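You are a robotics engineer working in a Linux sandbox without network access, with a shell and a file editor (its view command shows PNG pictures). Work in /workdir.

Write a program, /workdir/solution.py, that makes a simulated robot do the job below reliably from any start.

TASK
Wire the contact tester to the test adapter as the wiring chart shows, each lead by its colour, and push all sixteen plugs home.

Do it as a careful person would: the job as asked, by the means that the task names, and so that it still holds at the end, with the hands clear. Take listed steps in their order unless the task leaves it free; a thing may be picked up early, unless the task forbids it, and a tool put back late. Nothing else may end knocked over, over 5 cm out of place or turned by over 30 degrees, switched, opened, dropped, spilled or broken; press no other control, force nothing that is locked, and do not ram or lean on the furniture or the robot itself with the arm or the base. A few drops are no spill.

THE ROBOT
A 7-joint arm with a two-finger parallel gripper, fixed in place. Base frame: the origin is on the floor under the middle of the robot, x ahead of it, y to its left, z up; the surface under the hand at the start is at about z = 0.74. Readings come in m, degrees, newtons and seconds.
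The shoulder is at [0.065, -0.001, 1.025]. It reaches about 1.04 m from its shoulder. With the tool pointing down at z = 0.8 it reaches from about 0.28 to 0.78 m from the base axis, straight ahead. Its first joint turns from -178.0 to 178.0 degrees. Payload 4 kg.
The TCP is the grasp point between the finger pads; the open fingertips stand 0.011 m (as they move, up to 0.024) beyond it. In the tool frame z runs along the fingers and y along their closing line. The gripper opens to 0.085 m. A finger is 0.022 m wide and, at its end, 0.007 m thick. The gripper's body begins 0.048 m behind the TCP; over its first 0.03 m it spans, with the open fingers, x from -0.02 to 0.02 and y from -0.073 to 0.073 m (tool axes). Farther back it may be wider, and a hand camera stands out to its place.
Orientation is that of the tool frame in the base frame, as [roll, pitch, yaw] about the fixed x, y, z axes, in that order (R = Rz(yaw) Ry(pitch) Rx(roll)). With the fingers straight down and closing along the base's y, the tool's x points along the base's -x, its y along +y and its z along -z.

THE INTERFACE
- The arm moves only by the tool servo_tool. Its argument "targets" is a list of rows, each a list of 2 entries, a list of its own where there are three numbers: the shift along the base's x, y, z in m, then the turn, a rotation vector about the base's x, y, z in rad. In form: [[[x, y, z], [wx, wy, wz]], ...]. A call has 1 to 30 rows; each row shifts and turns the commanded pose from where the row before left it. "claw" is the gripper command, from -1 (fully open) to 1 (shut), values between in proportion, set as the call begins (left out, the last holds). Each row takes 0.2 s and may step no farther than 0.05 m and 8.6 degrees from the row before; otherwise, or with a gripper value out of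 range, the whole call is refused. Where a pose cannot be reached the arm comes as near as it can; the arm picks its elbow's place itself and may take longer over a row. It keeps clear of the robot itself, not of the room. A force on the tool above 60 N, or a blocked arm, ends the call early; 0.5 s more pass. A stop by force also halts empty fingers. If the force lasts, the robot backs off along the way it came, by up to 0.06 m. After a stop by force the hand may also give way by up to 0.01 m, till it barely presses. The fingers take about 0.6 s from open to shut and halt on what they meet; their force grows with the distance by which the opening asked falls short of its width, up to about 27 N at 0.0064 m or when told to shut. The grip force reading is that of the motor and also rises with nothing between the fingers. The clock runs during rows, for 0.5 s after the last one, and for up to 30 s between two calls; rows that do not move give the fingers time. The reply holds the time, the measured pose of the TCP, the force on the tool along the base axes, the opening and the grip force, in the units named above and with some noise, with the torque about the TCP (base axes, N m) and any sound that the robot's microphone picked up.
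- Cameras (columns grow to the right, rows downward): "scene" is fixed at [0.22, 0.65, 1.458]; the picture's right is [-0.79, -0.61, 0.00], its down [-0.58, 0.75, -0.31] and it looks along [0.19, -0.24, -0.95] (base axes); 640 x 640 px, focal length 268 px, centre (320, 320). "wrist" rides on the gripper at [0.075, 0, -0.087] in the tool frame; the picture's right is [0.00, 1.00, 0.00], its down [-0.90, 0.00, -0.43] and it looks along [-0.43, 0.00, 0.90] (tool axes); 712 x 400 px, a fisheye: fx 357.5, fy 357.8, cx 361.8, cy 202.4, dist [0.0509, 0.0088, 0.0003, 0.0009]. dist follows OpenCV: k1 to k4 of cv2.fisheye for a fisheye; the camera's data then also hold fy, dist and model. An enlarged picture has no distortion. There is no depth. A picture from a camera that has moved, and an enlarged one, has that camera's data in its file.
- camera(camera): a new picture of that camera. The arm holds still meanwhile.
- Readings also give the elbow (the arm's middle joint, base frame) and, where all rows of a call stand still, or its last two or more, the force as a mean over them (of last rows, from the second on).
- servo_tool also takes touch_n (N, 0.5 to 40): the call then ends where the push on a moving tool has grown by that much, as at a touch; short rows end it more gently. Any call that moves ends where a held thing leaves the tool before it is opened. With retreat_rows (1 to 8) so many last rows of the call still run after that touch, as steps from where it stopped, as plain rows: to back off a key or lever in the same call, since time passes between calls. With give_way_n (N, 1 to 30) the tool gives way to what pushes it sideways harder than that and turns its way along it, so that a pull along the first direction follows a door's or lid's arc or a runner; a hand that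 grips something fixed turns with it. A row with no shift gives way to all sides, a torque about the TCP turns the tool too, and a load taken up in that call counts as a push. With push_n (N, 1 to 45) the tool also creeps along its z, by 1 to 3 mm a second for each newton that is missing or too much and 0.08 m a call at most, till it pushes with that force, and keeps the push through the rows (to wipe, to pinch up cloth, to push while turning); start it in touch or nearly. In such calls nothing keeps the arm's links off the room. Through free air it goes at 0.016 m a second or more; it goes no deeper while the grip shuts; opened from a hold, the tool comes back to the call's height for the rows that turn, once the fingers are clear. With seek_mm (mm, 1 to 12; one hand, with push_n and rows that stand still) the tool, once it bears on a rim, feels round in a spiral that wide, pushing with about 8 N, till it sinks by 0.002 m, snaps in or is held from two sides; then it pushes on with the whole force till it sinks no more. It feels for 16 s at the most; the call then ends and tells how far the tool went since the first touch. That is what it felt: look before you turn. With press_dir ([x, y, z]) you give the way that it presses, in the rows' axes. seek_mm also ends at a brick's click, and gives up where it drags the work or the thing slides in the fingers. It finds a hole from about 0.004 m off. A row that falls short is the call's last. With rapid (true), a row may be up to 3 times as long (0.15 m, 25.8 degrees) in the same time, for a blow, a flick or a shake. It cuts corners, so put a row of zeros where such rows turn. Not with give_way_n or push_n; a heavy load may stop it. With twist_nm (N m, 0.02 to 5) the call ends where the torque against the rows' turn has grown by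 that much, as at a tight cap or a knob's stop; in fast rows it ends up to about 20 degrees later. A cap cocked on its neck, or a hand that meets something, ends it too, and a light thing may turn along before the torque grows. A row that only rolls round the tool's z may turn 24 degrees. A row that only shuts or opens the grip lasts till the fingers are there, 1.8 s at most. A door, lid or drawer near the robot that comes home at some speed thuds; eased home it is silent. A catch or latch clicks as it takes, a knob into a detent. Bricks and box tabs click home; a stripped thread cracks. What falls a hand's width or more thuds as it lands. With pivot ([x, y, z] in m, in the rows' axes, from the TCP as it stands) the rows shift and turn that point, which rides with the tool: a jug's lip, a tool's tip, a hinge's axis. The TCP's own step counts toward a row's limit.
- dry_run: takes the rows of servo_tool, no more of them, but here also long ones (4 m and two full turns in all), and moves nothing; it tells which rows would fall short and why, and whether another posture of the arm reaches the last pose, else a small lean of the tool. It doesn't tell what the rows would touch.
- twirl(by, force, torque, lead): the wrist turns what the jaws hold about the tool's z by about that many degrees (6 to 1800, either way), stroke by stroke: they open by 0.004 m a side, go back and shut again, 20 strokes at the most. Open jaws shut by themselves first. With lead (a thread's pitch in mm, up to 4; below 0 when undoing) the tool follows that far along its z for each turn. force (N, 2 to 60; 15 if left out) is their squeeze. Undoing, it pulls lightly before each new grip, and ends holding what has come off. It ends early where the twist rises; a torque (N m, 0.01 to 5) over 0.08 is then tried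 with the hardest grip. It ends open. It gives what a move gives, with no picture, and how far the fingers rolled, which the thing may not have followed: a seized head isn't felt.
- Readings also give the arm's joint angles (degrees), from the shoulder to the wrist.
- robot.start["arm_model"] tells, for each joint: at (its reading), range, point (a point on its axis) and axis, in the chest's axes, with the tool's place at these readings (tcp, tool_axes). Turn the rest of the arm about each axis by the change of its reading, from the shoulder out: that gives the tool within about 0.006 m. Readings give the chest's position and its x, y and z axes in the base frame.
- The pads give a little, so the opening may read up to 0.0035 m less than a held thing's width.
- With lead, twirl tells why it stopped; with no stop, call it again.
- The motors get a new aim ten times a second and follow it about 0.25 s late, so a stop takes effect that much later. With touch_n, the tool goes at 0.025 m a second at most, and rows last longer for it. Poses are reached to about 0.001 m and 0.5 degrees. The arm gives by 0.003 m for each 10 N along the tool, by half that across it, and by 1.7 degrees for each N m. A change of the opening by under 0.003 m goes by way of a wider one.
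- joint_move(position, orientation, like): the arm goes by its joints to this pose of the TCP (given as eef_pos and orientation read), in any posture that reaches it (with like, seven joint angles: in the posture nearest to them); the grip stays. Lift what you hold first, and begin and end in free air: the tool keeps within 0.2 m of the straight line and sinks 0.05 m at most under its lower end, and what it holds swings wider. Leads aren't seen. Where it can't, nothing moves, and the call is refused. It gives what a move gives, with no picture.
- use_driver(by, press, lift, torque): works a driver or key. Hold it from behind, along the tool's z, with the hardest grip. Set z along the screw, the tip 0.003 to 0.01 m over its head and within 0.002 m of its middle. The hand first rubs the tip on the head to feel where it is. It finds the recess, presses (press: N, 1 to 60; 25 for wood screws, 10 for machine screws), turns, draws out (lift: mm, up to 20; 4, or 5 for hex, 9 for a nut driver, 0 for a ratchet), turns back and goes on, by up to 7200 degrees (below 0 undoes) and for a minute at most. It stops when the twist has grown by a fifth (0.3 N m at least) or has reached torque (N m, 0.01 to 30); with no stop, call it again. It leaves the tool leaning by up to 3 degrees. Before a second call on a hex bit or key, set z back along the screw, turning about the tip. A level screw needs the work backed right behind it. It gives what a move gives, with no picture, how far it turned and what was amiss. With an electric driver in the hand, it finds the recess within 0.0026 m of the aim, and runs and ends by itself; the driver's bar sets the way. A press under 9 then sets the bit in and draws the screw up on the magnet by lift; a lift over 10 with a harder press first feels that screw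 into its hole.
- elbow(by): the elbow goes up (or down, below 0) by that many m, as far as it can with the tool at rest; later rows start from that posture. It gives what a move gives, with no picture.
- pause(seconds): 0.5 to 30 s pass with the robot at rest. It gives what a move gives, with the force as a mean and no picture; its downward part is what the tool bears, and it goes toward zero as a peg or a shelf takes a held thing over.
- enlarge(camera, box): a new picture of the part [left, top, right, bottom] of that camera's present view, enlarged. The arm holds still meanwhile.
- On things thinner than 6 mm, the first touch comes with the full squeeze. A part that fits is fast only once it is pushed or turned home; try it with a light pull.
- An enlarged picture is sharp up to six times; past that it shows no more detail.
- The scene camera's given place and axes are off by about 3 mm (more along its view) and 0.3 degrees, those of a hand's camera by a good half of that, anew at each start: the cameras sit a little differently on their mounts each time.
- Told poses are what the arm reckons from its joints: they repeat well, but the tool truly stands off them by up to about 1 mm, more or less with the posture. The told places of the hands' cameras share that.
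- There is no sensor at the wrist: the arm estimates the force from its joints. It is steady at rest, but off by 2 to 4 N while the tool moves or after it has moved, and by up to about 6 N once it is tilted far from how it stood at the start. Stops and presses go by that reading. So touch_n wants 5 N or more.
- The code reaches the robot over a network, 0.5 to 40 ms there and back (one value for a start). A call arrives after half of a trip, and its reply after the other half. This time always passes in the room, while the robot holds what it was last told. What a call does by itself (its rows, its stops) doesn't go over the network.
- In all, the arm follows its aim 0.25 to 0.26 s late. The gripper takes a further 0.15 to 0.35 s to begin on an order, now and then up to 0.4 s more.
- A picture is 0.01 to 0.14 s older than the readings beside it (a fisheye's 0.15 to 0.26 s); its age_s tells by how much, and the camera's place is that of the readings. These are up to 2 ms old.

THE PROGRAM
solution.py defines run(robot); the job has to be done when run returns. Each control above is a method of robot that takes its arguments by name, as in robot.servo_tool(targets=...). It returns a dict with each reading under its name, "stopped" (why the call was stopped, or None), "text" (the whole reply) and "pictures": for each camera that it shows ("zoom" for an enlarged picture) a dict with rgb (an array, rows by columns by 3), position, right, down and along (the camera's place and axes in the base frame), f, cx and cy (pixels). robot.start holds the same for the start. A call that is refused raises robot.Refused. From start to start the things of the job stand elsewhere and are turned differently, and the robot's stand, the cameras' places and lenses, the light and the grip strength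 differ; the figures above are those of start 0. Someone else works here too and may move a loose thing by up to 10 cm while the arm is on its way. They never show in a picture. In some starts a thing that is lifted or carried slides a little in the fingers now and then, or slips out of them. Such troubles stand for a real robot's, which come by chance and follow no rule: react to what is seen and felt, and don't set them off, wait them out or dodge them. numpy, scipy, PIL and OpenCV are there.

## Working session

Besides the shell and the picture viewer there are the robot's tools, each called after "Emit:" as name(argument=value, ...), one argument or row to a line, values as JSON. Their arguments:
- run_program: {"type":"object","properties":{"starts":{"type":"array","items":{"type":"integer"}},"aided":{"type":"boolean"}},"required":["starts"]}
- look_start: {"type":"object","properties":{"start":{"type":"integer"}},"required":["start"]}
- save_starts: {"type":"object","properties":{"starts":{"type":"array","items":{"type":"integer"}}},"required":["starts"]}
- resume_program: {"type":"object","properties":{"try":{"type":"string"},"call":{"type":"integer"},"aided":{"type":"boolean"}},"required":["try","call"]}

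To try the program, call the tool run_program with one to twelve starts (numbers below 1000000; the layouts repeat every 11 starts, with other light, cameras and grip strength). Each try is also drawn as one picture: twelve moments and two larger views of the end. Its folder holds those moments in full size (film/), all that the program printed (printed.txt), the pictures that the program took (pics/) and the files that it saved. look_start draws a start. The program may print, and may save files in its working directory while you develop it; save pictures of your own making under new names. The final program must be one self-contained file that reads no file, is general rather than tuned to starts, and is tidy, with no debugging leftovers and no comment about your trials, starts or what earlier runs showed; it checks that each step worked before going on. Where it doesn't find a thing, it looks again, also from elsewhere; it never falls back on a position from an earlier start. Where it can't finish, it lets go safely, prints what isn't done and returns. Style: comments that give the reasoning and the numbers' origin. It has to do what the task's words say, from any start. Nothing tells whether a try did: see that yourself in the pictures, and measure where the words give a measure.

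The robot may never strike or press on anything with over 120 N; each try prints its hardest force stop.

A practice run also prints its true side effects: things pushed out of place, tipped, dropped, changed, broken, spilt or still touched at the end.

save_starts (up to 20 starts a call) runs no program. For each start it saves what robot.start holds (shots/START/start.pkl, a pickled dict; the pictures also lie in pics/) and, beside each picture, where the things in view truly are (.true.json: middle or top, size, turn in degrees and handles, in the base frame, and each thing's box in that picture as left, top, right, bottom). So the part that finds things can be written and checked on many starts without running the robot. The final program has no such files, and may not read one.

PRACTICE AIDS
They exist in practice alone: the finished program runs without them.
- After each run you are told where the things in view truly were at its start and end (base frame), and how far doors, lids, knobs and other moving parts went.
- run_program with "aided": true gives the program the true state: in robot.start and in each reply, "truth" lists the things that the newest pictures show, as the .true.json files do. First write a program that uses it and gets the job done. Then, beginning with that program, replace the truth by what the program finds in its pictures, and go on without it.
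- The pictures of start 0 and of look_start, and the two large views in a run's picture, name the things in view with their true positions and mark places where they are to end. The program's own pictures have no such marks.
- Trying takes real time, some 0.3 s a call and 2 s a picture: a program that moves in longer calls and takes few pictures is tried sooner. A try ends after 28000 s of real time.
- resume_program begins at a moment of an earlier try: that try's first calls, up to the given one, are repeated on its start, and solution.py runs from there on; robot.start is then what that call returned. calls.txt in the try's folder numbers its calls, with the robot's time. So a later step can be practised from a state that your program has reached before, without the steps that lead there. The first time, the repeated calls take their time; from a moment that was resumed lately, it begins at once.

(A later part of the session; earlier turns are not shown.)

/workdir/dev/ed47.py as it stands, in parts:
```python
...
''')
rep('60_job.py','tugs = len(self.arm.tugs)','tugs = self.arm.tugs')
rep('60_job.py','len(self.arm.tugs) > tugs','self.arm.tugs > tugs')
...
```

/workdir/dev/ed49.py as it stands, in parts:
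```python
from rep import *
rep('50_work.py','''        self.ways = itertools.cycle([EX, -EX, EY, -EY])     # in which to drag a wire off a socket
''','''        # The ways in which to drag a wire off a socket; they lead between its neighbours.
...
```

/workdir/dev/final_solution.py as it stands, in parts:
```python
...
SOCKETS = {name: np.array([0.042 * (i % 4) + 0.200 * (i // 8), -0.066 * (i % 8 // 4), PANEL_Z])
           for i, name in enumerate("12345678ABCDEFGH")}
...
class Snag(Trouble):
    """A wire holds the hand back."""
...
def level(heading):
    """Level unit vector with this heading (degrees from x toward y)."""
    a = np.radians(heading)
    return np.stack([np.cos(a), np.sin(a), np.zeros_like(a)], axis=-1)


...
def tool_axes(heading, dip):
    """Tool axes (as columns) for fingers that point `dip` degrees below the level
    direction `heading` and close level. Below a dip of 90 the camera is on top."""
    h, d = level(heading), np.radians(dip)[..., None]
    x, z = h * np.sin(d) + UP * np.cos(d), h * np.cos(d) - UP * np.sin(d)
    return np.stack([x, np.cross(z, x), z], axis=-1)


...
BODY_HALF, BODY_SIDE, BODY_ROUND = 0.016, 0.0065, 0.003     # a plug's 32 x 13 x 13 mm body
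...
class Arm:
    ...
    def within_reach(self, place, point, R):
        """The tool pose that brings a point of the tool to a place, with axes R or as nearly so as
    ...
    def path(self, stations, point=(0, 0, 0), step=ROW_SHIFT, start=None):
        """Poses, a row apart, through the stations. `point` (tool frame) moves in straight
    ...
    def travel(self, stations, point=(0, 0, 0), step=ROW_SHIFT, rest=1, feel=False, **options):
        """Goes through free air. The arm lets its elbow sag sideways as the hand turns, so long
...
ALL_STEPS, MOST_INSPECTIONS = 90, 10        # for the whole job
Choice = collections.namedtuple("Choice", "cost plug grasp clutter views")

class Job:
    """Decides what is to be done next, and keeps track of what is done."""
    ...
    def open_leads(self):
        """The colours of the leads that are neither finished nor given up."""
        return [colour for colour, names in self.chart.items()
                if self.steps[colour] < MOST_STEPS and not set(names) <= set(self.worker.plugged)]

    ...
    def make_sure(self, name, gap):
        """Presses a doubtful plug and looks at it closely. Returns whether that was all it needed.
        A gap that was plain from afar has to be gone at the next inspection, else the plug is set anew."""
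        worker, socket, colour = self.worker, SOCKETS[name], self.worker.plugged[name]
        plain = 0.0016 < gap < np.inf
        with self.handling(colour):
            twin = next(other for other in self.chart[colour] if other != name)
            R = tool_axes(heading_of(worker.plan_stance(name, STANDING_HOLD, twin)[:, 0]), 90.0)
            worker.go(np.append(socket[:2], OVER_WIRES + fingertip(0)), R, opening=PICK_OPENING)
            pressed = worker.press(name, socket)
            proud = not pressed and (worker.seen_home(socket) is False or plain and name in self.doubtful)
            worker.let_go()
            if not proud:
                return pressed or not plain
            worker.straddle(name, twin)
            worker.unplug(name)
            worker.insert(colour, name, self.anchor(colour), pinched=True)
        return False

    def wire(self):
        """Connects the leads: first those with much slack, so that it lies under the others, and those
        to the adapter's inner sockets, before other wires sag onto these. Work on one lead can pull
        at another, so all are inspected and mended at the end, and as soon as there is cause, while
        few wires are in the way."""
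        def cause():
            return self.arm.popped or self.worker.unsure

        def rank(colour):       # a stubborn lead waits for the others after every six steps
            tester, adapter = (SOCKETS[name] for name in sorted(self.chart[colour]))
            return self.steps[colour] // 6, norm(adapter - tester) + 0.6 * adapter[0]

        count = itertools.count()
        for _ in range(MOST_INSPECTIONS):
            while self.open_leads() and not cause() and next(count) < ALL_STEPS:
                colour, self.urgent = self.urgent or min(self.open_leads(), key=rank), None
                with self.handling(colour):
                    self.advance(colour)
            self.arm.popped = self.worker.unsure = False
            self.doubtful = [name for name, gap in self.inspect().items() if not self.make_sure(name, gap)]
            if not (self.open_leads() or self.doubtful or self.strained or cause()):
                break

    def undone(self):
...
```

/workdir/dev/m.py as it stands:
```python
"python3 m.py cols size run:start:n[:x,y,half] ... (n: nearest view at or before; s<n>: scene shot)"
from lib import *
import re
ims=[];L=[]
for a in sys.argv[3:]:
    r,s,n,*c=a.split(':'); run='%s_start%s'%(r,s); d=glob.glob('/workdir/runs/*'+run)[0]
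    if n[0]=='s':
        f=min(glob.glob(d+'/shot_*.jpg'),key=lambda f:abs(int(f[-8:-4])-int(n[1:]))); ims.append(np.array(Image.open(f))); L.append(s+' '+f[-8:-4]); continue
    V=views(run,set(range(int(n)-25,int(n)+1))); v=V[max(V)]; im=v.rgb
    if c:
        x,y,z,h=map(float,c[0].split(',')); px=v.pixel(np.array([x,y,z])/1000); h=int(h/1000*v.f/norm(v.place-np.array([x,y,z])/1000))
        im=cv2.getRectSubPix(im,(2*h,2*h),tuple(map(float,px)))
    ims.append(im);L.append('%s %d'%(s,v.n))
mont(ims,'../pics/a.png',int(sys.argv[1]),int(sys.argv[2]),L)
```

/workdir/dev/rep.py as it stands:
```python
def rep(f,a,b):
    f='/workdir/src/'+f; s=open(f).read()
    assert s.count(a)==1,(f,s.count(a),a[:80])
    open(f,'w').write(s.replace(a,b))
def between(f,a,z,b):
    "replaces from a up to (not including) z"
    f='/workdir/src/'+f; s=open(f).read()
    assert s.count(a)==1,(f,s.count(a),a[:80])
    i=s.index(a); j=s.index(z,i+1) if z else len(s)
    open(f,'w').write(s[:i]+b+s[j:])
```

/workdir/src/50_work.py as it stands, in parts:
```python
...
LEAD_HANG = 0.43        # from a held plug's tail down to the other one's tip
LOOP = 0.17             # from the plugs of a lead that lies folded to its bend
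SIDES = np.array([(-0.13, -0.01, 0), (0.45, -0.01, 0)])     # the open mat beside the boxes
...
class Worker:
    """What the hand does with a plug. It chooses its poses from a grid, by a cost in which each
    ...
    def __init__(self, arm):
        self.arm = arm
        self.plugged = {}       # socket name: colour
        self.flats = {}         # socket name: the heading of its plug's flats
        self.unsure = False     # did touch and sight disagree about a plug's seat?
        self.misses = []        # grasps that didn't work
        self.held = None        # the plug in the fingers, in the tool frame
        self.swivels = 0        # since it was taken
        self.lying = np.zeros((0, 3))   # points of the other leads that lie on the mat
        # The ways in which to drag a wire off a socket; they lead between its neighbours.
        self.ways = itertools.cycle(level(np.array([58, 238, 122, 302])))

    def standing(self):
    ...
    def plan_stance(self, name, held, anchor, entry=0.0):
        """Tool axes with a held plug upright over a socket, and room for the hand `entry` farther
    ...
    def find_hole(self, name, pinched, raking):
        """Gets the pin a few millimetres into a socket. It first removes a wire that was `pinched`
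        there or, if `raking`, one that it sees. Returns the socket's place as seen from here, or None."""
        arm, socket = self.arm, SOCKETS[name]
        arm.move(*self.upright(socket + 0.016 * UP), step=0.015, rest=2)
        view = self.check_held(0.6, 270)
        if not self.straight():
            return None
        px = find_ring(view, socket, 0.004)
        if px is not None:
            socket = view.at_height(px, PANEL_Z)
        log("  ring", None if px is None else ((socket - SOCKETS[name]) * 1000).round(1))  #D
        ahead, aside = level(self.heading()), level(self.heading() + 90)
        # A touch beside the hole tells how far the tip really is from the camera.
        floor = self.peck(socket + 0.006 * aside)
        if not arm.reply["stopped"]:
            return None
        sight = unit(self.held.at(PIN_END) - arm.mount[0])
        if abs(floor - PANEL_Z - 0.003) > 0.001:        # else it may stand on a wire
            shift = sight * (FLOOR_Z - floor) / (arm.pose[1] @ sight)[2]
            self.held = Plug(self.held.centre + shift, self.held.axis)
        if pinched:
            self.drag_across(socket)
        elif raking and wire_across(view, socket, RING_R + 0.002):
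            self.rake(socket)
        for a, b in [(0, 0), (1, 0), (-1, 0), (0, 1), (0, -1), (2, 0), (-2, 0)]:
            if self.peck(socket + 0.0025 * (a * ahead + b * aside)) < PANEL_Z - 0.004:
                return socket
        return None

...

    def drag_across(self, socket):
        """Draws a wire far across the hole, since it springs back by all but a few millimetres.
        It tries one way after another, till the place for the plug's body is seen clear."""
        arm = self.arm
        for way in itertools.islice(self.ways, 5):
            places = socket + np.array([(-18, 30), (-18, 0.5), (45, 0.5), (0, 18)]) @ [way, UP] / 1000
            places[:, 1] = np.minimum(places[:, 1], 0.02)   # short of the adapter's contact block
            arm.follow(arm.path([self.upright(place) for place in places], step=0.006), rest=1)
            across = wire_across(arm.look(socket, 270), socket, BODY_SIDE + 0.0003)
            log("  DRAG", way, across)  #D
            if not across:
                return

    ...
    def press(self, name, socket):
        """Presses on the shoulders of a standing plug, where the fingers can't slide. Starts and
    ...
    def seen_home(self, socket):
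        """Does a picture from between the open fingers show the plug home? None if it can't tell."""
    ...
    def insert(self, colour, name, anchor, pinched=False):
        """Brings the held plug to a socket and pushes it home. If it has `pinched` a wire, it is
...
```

```bash
cd /workdir; for r in runs/043_*; do echo "$r: tugs $(grep -c TUG $r/log.txt) trouble $(grep -c TROUBLE $r/log.txt) hard $(grep -c '  hard' $r/log.txt) drag $(grep -c DRAG $r/log.txt) INSPECT $(grep INSPECT $r/log.txt | awk '{printf $NF}') $(tail -1 $r/log.txt)"; done;  grep "RESULT\|INSPECT\|TUG\|press\|TROUBLE\|STOP\|FAKE\|FISH\|  seat" runs/043_start20003/log.txt | cut -c1-75 | sed -n 17,200p | awk '{printf "%s | ", $0} NR%2==0{print ""}' | cut -c1-160 | head -70; for r in runs/041_*; do tail -1 $r/log.txt; done
```

```text
runs/043_start20003: tugs 2 trouble 1 hard 23 drag 58 INSPECT 5757573578BG57G [1590 3322/5423] panel
runs/043_start20006: tugs 0 trouble 0 hard 3 drag 24 INSPECT 58 [987 2284/3191] panel
runs/043_start20009: tugs 0 trouble 0 hard 5 drag 29 INSPECT 5G [1011 2365/3264] panel
runs/043_start6066: tugs 0 trouble 0 hard 3 drag 29 INSPECT E [1045 2387/3321] panel
[463 1109/1330] FAKE pinch 4 | [489 1157/1414] FAKE pinch 4 | 
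[517 1208/1507]   seat 0.0 0.817 0.817 0.4409 [-1.2  0.1] | [522 1216/1518]   press [ 1.6  0.7 -0.2] [-1.  -0.1  0.3]  True 0.0101 | 
[527 1226/1527] RESULT green 4 home | [568 1332/1655]   seat 0.5 0.7828 0.7828 0.7336 [-0.1 -0.1] | 
[570 1339/1659] RESULT green H home | [613 1442/1798] FAKE pinch G | 
[634 1474/1864] FAKE pinch G | [662 1527/1971]   seat -1.0 0.6139 0.6139 0.5122 [-0. -0.] | 
[667 1536/1987]   press [ 0.   0.8 -0.3] [0.5 0.2 2.2]  True 0.0101 | [672 1546/2000] RESULT black G home | 
[713 1656/2154]   seat -0.25 0.7649 0.7649 0.8186 [-0.  -0.1] | [715 1662/2161] RESULT black 6 home | 
[761 1768/2305] FAKE pinch 7 | [788 1820/2435] FAKE pinch 7 | 
[816 1873/2586]   seat 1.5 0.7584 0.5577 0.4117 [-0. -0.] | [820 1879/2600] STOP stopped in row 1: the held thing left the tool; the co | 
[822 1884/2605]   press [0.8 1.7 1.6] [-1.3 -1.8  0.7]  True 0.0086 | [826 1887/2612]   seat 2.5 0.7945 0.295 0.6823 [-0.  -0.4] | 
[854 1939/2729]   seat 1.0 0.6096 0.5161 0.3759 [0.1 0.2] | [859 1946/2742] STOP stopped in row 1: the held thing left the tool; the co | 
[860 1949/2745]   press [0.1 0.7 2.4] [ 0.1 -0.7  0.7]  True 0.0097 | [864 1952/2751]   seat 4.25 0.4759 0.3453 0.3834 [-0.7 -0.1] | 
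[866 1959/2757] RESULT orange 7 home | [891 1992/2794] INSPECT 5 | 
[899 2008/2809]   press [ 0.5  0.2 -0. ] [ 1.1 -0.8  1.4]  True 0.0086 | [903 2018/2819] INSPECT 7 | 
[909 2028/2832]   press [-0.2 -0.   1.2] [-0.5 -0.4  1.1]  True 0.0097 | [913 2031/2837]   seat 0.75 0.7165 0.6266 0.6605 [-0.6  0.7] | 
[954 2142/2998]   seat 0.25 0.8053 0.8053 0.7392 [-0.2 -0. ] | [956 2150/3003] RESULT orange D home | 
[1004 2253/3162] FAKE pinch C | [1030 2302/3270] FAKE pinch C | 
[1050 2329/3321]   seat 0.0 0.7569 0.7569 0.4566 [0.1 0.2] | [1055 2338/3335]   press [ 0.1  0.8 -0.1] [ 0.1 -0.8 -0.5]  True 0.0101 | 
[1060 2348/3345] RESULT red C home | [1101 2457/3492]   seat 0.0 0.8249 0.8249 0.8144 [-0.4  0.1] | 
[1103 2464/3498] RESULT red 1 home | [1129 2499/3535] INSPECT 5 | 
[1135 2512/3547]   press [ 0.   0.8 -0.2] [-0.9  0.1 -0.2]  True 0.0086 | [1139 2522/3557] INSPECT 7 | 
[1143 2526/3566] STOP stopped in row 6: the held thing left the tool; the c | [1146 2534/3580]   press [-0.8  2.   1.6] [-0.4 -1.1  1.6]  True 0.0104 | 
[1150 2537/3589]   seat 0.5 0.7239 0.7239 0.6225 [-1.   0.8] | [1185 2606/3760]   seat 0.25 0.6706 0.6706 0.7058 [-0.3  0.1] | 
[1187 2613/3766] RESULT orange 7 home | [1213 2647/3802] INSPECT 5 | 
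[1219 2660/3817]   press [ 1.4 -0.  -0.2] [-0.2 -1.1  0. ]  True 0.0083 | [1223 2664/3824] TUG [-0.0078 -0.0636  0.1064] [ 1.5569  1.1296 -4.2   ] | 
[1227 2668/3832] TUG [-0.0094 -0.0619  0.1088] [ 2.7545 -2.7609 -2.6   ] | [1232 2679/3844] INSPECT 7 | 
[1238 2690/3864]   press [-2.8  3.   1. ] [-1.6 -0.4  0.5]  True 0.0083 | [1242 2694/3874]   seat 0.5 0.6745 0.6745 0.6936 [-0.2  0.6] | 
[1244 2695/3880] STOP stopped in row 2: the held thing left the tool; the c | [1268 2759/3950] TROUBLE the fingers can't get at socket 7  | 
[1295 2797/3990] INSPECT 3 | [1303 2814/4012]   press [ 0.5 -0.3 -0.4] [ 0.2  0.6 -0.4]  True 0.0094 | 
[1307 2824/4019] INSPECT 5 | [1313 2837/4038]   press [-1.4  3.1 10.1] [-0.1  0.3  0.2]  True 0.0094 | 
[1317 2841/4045]   seat 0.25 0.6918 0.6918 0.7597 [-0.3  0.1] | [1318 2848/4051] INSPECT 7 | 
[1325 2861/4071]   press [0.1 1.7 2.6] [-0.5 -1.1 -0.8]  True 0.0094 | [1329 2865/4083]   seat 2.0 0.522 0.2932 0.6015 [-0.6  0.9] | 
[1366 2938/4368] STOP stopped in row 1: the held thing left the tool; the c | [1368 2942/4378]   press [0.3 2.6 6. ] [-0.4 -1.   2.5]  True 0.0097 | 
[1372 2945/4388]   seat 2.5 0.6421 0.2824 0.6632 [-0.3  0.5] | [1404 3011/4671]   press [-0.3  2.1  4.1] [0.3 1.6 1.8]  True 0.0104 | 
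[1408 3015/4682]   seat 3.0 0.5072 0.2718 0.6941 [-0.1  0.5] | [1477 3111/5027]   seat 4.0 0.6098 0.2866 0.622 [-0.1 -0.1] | 
[1482 3120/5045]   press [0.3 2.  2.9] [-0.4 -1.5 -1.3]  True 0.0083 | [1486 3123/5053]   seat 4.75 0.5402 0.2486 0.5097 [-0.2  0.7] | 
[1488 3130/5060] RESULT orange 7 home | [1488 3130/5060] INSPECT 8 | 
[1494 3144/5095]   press [-0.4  0.1 -0.1] [-0.6 -0.1 -0.2]  True 0.0083 | [1498 3153/5114] INSPECT B | 
[1505 3168/5144]   press [0.2 0.1 0.8] [-1.  -0.6  2.4]  True 0.0086 | [1509 3172/5155]   seat 0.25 0.6051 0.6051 0.5848 [ 0.2 -0.3] | 
[1510 3178/5165] INSPECT G | [1516 3189/5188]   press [0.7 0.7 3.3] [-0.2 -1.6 -1.3]  True 0.0072 | 
[1520 3192/5199]   seat 0.5 0.6424 0.6424 0.7435 [-0.1 -0.1] | [1546 3231/5249] INSPECT 5 | 
[1554 3246/5270] STOP stopped in row 12: the force on the tool passed its l | [1556 3252/5280]   press [ 0.7  5.4 10.1] [-2.  -0.7  1.2]  True 0.0086 | 
[1560 3256/5289]   seat -0.25 0.6557 0.6557 0.7264 [-0.8  0.1] | [1561 3262/5299] INSPECT 7 | 
[1567 3274/5327] STOP stopped in row 1: the held thing left the tool; the c | [1569 3278/5335]   press [-2.8  1.5  1.8] [0.4 0.1 0.2]  True 0.0094 | 
[1573 3281/5347]   seat 2.5 0.5917 0.2308 0.499 [-0.9  0.6] | [1574 3288/5360] INSPECT G | 
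[1582 3304/5395]   press [-0.8 -1.  -0. ] [0.6 0.6 1.1]  True 0.0086 | 
[813 1944/2435] panel
[796 1871/2316] panel
[815 2012/2729] panel
[1429 2975/3696] panel
[804 1887/2290] panel
[818 1943/2456] panel
[812 1920/2534] panel
[799 1879/2359] panel
[826 1932/2399] panel
[1249 2678/4049] panel
[797 1911/2486] panel
[788 1894/2307] panel
```

```bash
cd /workdir/dev; args=""; for r in ../runs/041_* ../runs/043_*; do n=$(awk '/RESULT black 6/{f=1} f&&/stance 7/{g=1} g&&/  ring/{print substr($1,2); exit}' $r/log.txt); b=$(basename $r); args="$args ${b%%_*}:${b##*start}:$n:84,-66,50,48"; done; python3 m.py 6 260 $args 043:20003:826 043:20003:1573
```

```text
(no output)
```

View /workdir/pics/a.png

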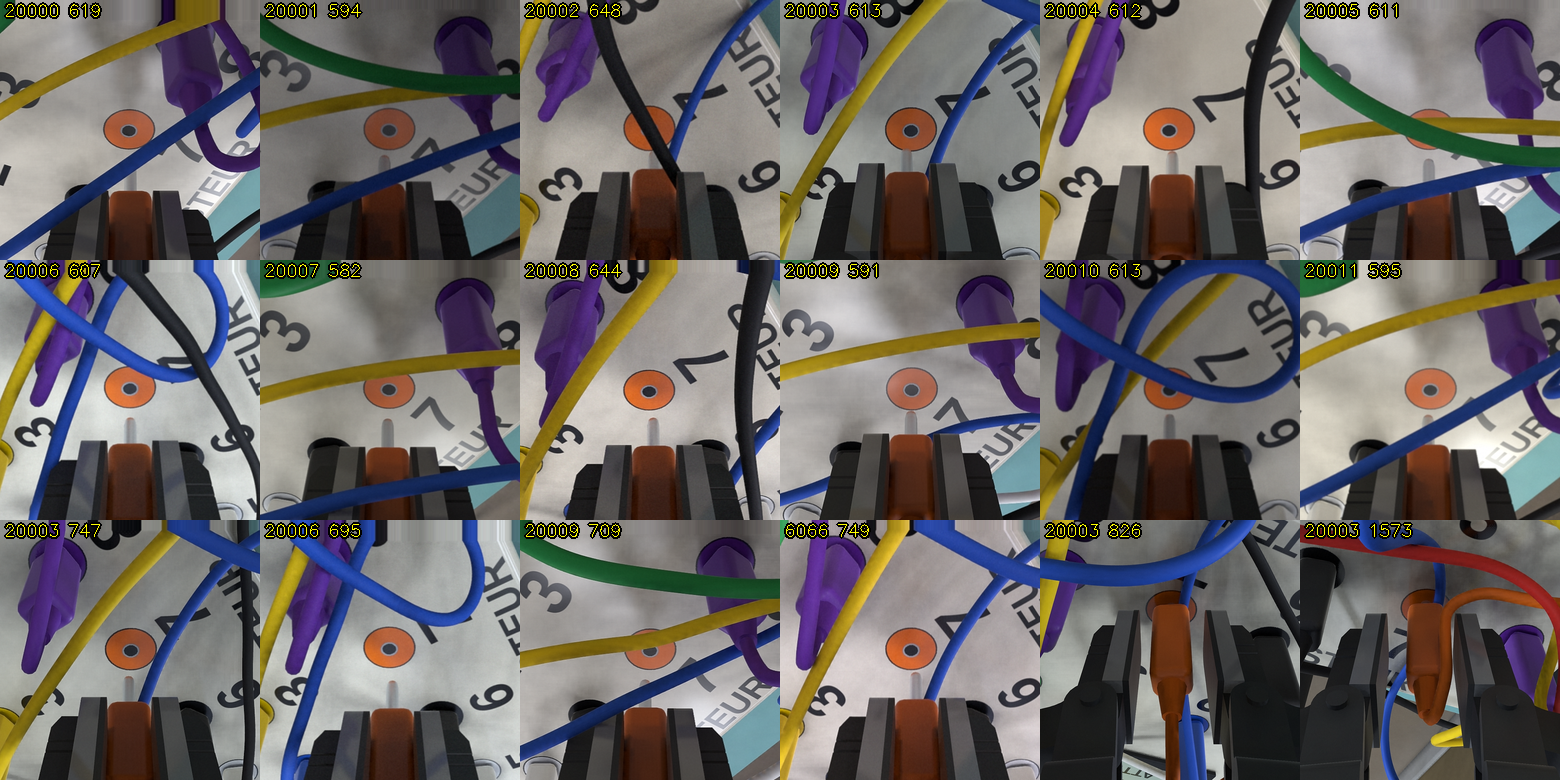

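```bash
cd /workdir/dev; awk '/FAKE pinch 7/{f=1} f&&/DRAG|  push|inspect.*.7.:/{print}' ../runs/043_start20003/log.txt | sed 's/ [0-9]*\/[0-9]*\]/]/; s/inspect.*\(.7.: [^,}]*\).*/\1/' | cut -c1-42 | awk '{printf "%s | ", $0} NR%4==0{print ""}' | head -22; args=""; for n in $(awk '/FAKE pinch 7/{f=1} f&&/DRAG/{print substr($1,2)}' ../runs/043_start20003/log.txt | head -15); do args="$args 043:20003:$n:84,-66,50,30"; done; python3 m.py 5 240 $args
```

```text
[773]   DRAG [-0.5299 -0.848   0.    ] Tru | [775]   DRAG [-0.5299  0.848   0.    ] Tru | [777]   DRAG [ 0.5299 -0.848   0.    ] Tru | [779]   DRAG [0.5299 0.848  0.    ] True | 
[781]   DRAG [-0.5299 -0.848   0.    ] Tru | [786]   push -18.5 [-1.3 -0.6  2.7] snap T | [800]   DRAG [-0.5299  0.848   0.    ] Tru | [802]   DRAG [ 0.5299 -0.848   0.    ] Tru | 
[804]   DRAG [0.5299 0.848  0.    ] True | [806]   DRAG [-0.5299 -0.848   0.    ] Tru | [808]   DRAG [-0.5299  0.848   0.    ] Tru | [813]   push -18.4 [ 0.1 -8.  21.9] snap F | 
[838]   DRAG [ 0.5299 -0.848   0.    ] Tru | [840]   DRAG [0.5299 0.848  0.    ] True | [842]   DRAG [-0.5299 -0.848   0.    ] Tru | [844]   DRAG [-0.5299  0.848   0.    ] Tru | 
[846]   DRAG [ 0.5299 -0.848   0.    ] Tru | [851]   push -18.5 [-1.8 -4.3 20.2] snap F | [871] '7': inf | [875] '7': 3.25 | 
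[879] '7': 3.25 | [951]   push -18.3 [-5.1 -3.8 17.6] snap F | [1002]   push -14.7 [2.4 0.6 1.9]  True 0. | [1015]   DRAG [0.5299 0.848  0.    ] True | 
[1017]   DRAG [-0.5299 -0.848   0.    ] Tr | [1019]   DRAG [-0.5299  0.848   0.    ] Tr | [1021]   DRAG [ 0.5299 -0.848   0.    ] Tr | [1023]   DRAG [0.5299 0.848  0.    ] True | 
[1028]   push -18.6 [-1.8 -7.1 17.9] snap  | [1042]   DRAG [-0.5299 -0.848   0.    ] Fa | [1047]   push -18.5 [-2.8 -8.  16.4] snap  | [1098]   push -18.6 [ 1.  -5.4 17.3] snap  | 
[1107] '7': inf | [1112] '7': inf | [1116] '7': 2.5 | [1169]   DRAG [-0.5299  0.848   0.    ] Tr | 
[1171]   DRAG [ 0.5299 -0.848   0.    ] Tr | [1173]   DRAG [0.5299 0.848  0.    ] True | [1175]   DRAG [-0.5299 -0.848   0.    ] Tr | [1177]   DRAG [-0.5299  0.848   0.    ] Tr | 
[1182]   push -18.3 [ 0.3 -5.7 20.6] snap  | [1191] '7': inf | [1196] '7': inf | [1200] '7': 2.0 | 
[1275] '7': inf | [1279] '7': 2.75 | [1283] '7': 2.75 | [1347]   DRAG [ 0.5299 -0.848   0.    ] Tr | 
[1349]   DRAG [0.5299 0.848  0.    ] True | [1351]   DRAG [-0.5299 -0.848   0.    ] Tr | [1353]   DRAG [-0.5299  0.848   0.    ] Tr | [1355]   DRAG [ 0.5299 -0.848   0.    ] Tr | 
[1360]   push -16.7 [-1.8 -4.2 22. ]  Fals | [1384]   DRAG [0.5299 0.848  0.    ] True | [1386]   DRAG [-0.5299 -0.848   0.    ] Tr | [1388]   DRAG [-0.5299  0.848   0.    ] Tr | 
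[1390]   DRAG [ 0.5299 -0.848   0.    ] Tr | [1392]   DRAG [0.5299 0.848  0.    ] True | [1397]   push -16.5 [-0.9 -5.5 22.4] snap  | [1420]   DRAG [-0.5299 -0.848   0.    ] Tr | 
[1422]   DRAG [-0.5299  0.848   0.    ] Tr | [1424]   DRAG [ 0.5299 -0.848   0.    ] Tr | [1426]   DRAG [0.5299 0.848  0.    ] True | [1428]   DRAG [-0.5299 -0.848   0.    ] Tr | 
[1474]   push -18.6 [-0.8 -7.1 21.3] snap  | [1526] '7': inf | [1530] '7': inf | [1534] '7': inf | 
```

View /workdir/pics/a.png

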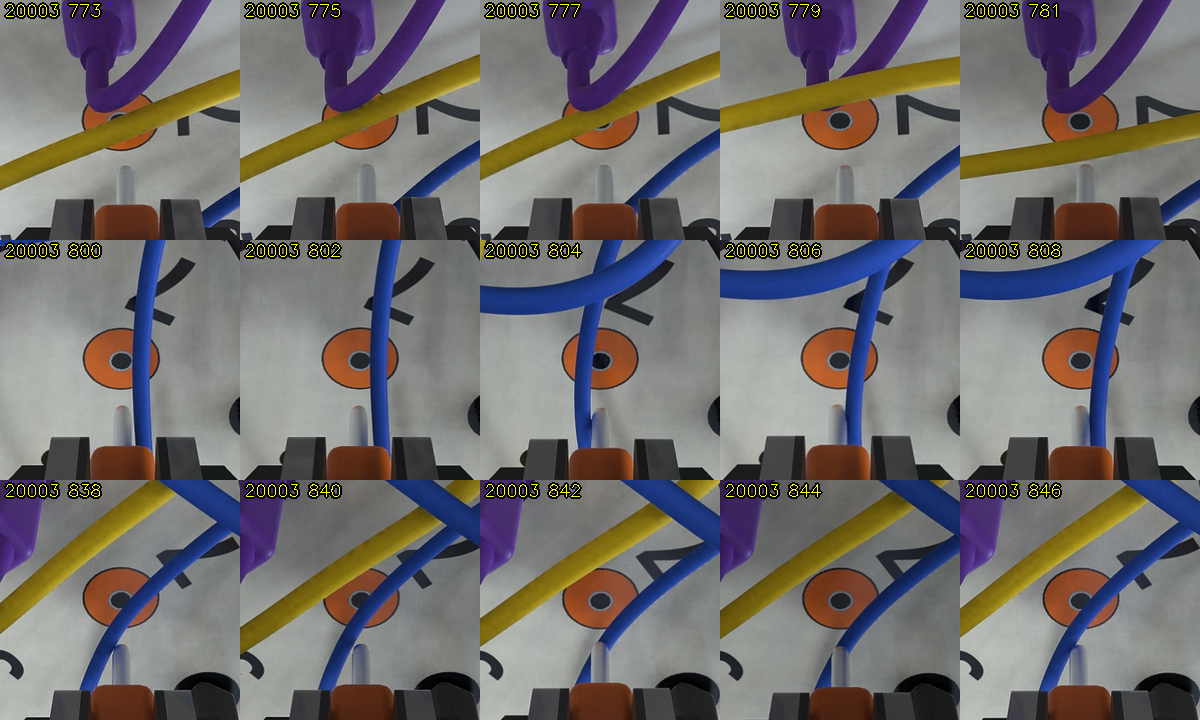

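```bash
cd /workdir; cat > dev/ed50.py <<'E'
from rep import *
rep('50_work.py','''        # The ways in which to drag a wire off a socket; they lead between its neighbours.
        self.ways = itertools.cycle(level(np.array([58, 238, 122, 302])))
''','''        self.pinches = {}       # socket name: the ways in which to drag a wire that got pinched there
''')
rep('50_work.py','''LOOP = 0.17 ''','''DRAG_HEADINGS = 238, 58, 302, 122       # between a socket's neighbours; first toward where slack hangs
LOOP = 0.17 ''')
rep('50_work.py','''            self.drag_across(socket)
''','''            self.drag_across(socket, self.pinches.setdefault(name, itertools.cycle(DRAG_HEADINGS)))
''')
between('50_work.py','''    def drag_across(self''','''            places = socket + np.array([(-18''','''    def drag_across(self, socket, headings):
        """Draws a wire far across the hole, since it springs back by all but a few millimetres. It
        stops as soon as the hole is seen clear, because a drag in the next heading would undo that."""
        arm = self.arm
        for way in map(level, itertools.islice(headings, 5)):
''')
rep('50_work.py','socket, BODY_SIDE + 0.0003)','socket, 0.0035)')
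rep('50_work.py','''        self.pinches = {}       # socket name: the ways in which to drag a wire that got pinched there
''','''        self.pinches = {}       # socket name: the next headings for dragging a wire pinched there
''')
rep('60_job.py','''        A gap that was plain from afar has to be gone at the next inspection, else the plug is set anew."""''',
'''        One that has been suspect before is set anew, unless touch or sight now prove it home."""''')
rep('60_job.py','''        plain = 0.0016 < gap < np.inf
''','''        plain, hidden = 0.0016 < gap < np.inf, gap == np.inf    # the gap, from afar
        suspect = name in self.doubtful or name in worker.pinches
''')
rep('60_job.py','''            proud = not pressed and (worker.seen_home(socket) is False or plain and name in self.doubtful)
''','''            seen = pressed or worker.seen_home(socket)
            proud = not pressed and (seen is False or suspect and (plain or hidden and not seen))
''')
rep('60_job.py','''            if not (self.open_leads() or self.doubtful or self.strained or cause()):
                break
''','''            settled = not (self.doubtful or self.strained or cause())
            if not self.open_leads() and (settled or self.arm.reply["time_s"] > MENDING_ENDS):
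                break
''')
rep('60_job.py','''Choice = collections''','''MENDING_ENDS = 3000                         # seconds; half as long again as the job takes
Choice = collections''')
E
cd dev; python3 ed50.py; cp -r ../src src_v12; python3 final.py; python3 lint.py; grep -n "^def level" -A4 final_solution.py; cat > t40.py <<'E'
from unittest import mock
import numpy as np, final_solution as S
# logic smoke test of the rarely used paths, with a stub arm
arm = mock.MagicMock(); R = S.tool_axes(40.0, 102.0)
arm.aim = arm.pose = (S.SOCKETS["7"] + 0.06 * S.UP, R); arm.opening = 0.013; arm.tugs = 0
arm.within_reach.side_effect = lambda p, q, R: (p - R @ q, R)
w = S.Worker(arm); w.held = S.STANDING_HOLD
for m in "expect_plug straighten carry check_held".split(): setattr(w, m, mock.MagicMock())
w.push = lambda: True
w.peck = mock.MagicMock(side_effect=lambda s: 0.0494 if abs(s - S.SOCKETS["7"]).max() > 0.003 else 0.04)
w.check_seat = lambda *a: False
w.unplug = lambda n: setattr(w, "held", S.STANDING_HOLD)
arm.mount = (np.array([0.075, 0, -0.087]), np.eye(3))
S.find_ring = lambda *a: None; S.wire_across = lambda v, s, r: False
arm.travel.side_effect = [S.Snag("x")] * 2 + [None] * 50
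w.insert("orange", "7", None)
print(w.pinches, w.plugged, len(w.misses), [np.round(c.args[0][2][0] - c.args[0][1][0], 3) for c in arm.path.call_args_list])
j = S.Job.__new__(S.Job); j.arm = arm; j.mishaps = (S.Trouble,); j.doubtful = []; j.strained = set(); j.chart = {"orange": ("7", "D")}
for hist in (0, 1):
  for gap in (0.001, 0.003, np.inf):
    row = []
    for pressed, seen in [(np.True_, None), (np.False_, True), (np.False_, None), (np.False_, False)]:
        j.worker = k = mock.MagicMock(); k.plugged = {"7": "orange"}; k.pinches = {"7": 1} if hist else {}
        k.plan_stance.return_value = R; k.press.return_value = pressed; k.seen_home.return_value = seen
        row.append((bool(j.make_sure("7", gap)), "reset" * k.insert.called))
    print(hist, gap, row)
E
python3 t40.py && cp final_solution.py ../solution.py; wc ../solution.py; grep -n "log(\|shot(\|overdue\|#D" ../solution.py
```

```text
blank before 882     def fit(axis):
77:def level(heading):
78-    """Level unit vector with this heading (degrees from x toward y)."""
79-    a = np.radians(heading)
80-    return np.stack([np.cos(a), np.sin(a), np.zeros_like(a)], axis=-1)
81-
{'7': <itertools.cycle object at 0x7fe8041d70c0>} {'7': 'orange'} 2 [array([-0.033, -0.053,  0.   ]), array([0.033, 0.053, 0.   ]), array([ 0.033, -0.053,  0.   ]), array([-0.033,  0.053,  0.   ])]
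0 0.001 [(True, ''), (True, ''), (True, ''), (False, 'reset')]
0 0.003 [(True, ''), (False, ''), (False, ''), (False, 'reset')]
0 inf [(True, ''), (True, ''), (True, ''), (False, 'reset')]
1 0.001 [(True, ''), (True, ''), (True, ''), (False, 'reset')]
1 0.003 [(True, ''), (False, 'reset'), (False, 'reset'), (False, 'reset')]
1 inf [(True, ''), (True, ''), (False, 'reset'), (False, 'reset')]
  2266  15851 122388 ../solution.py
524:    gy, gx = np.gradient(blur(np.log(view.rgb + 25.0), sigma), axis=(0, 1))
568:            gains.append(np.log(colour / (np.median(sample(view.rgb, px), axis=0) + 0.5)))
614:        light = np.log(rgb.astype(np.float32) + 15)
641:    patch = blur(np.log(view.plan(near[0] + offsets, near[1] + offsets, near[2]) + 20.0), 1)
867:            total, count = total + weight * np.log(fit), count + weight
```

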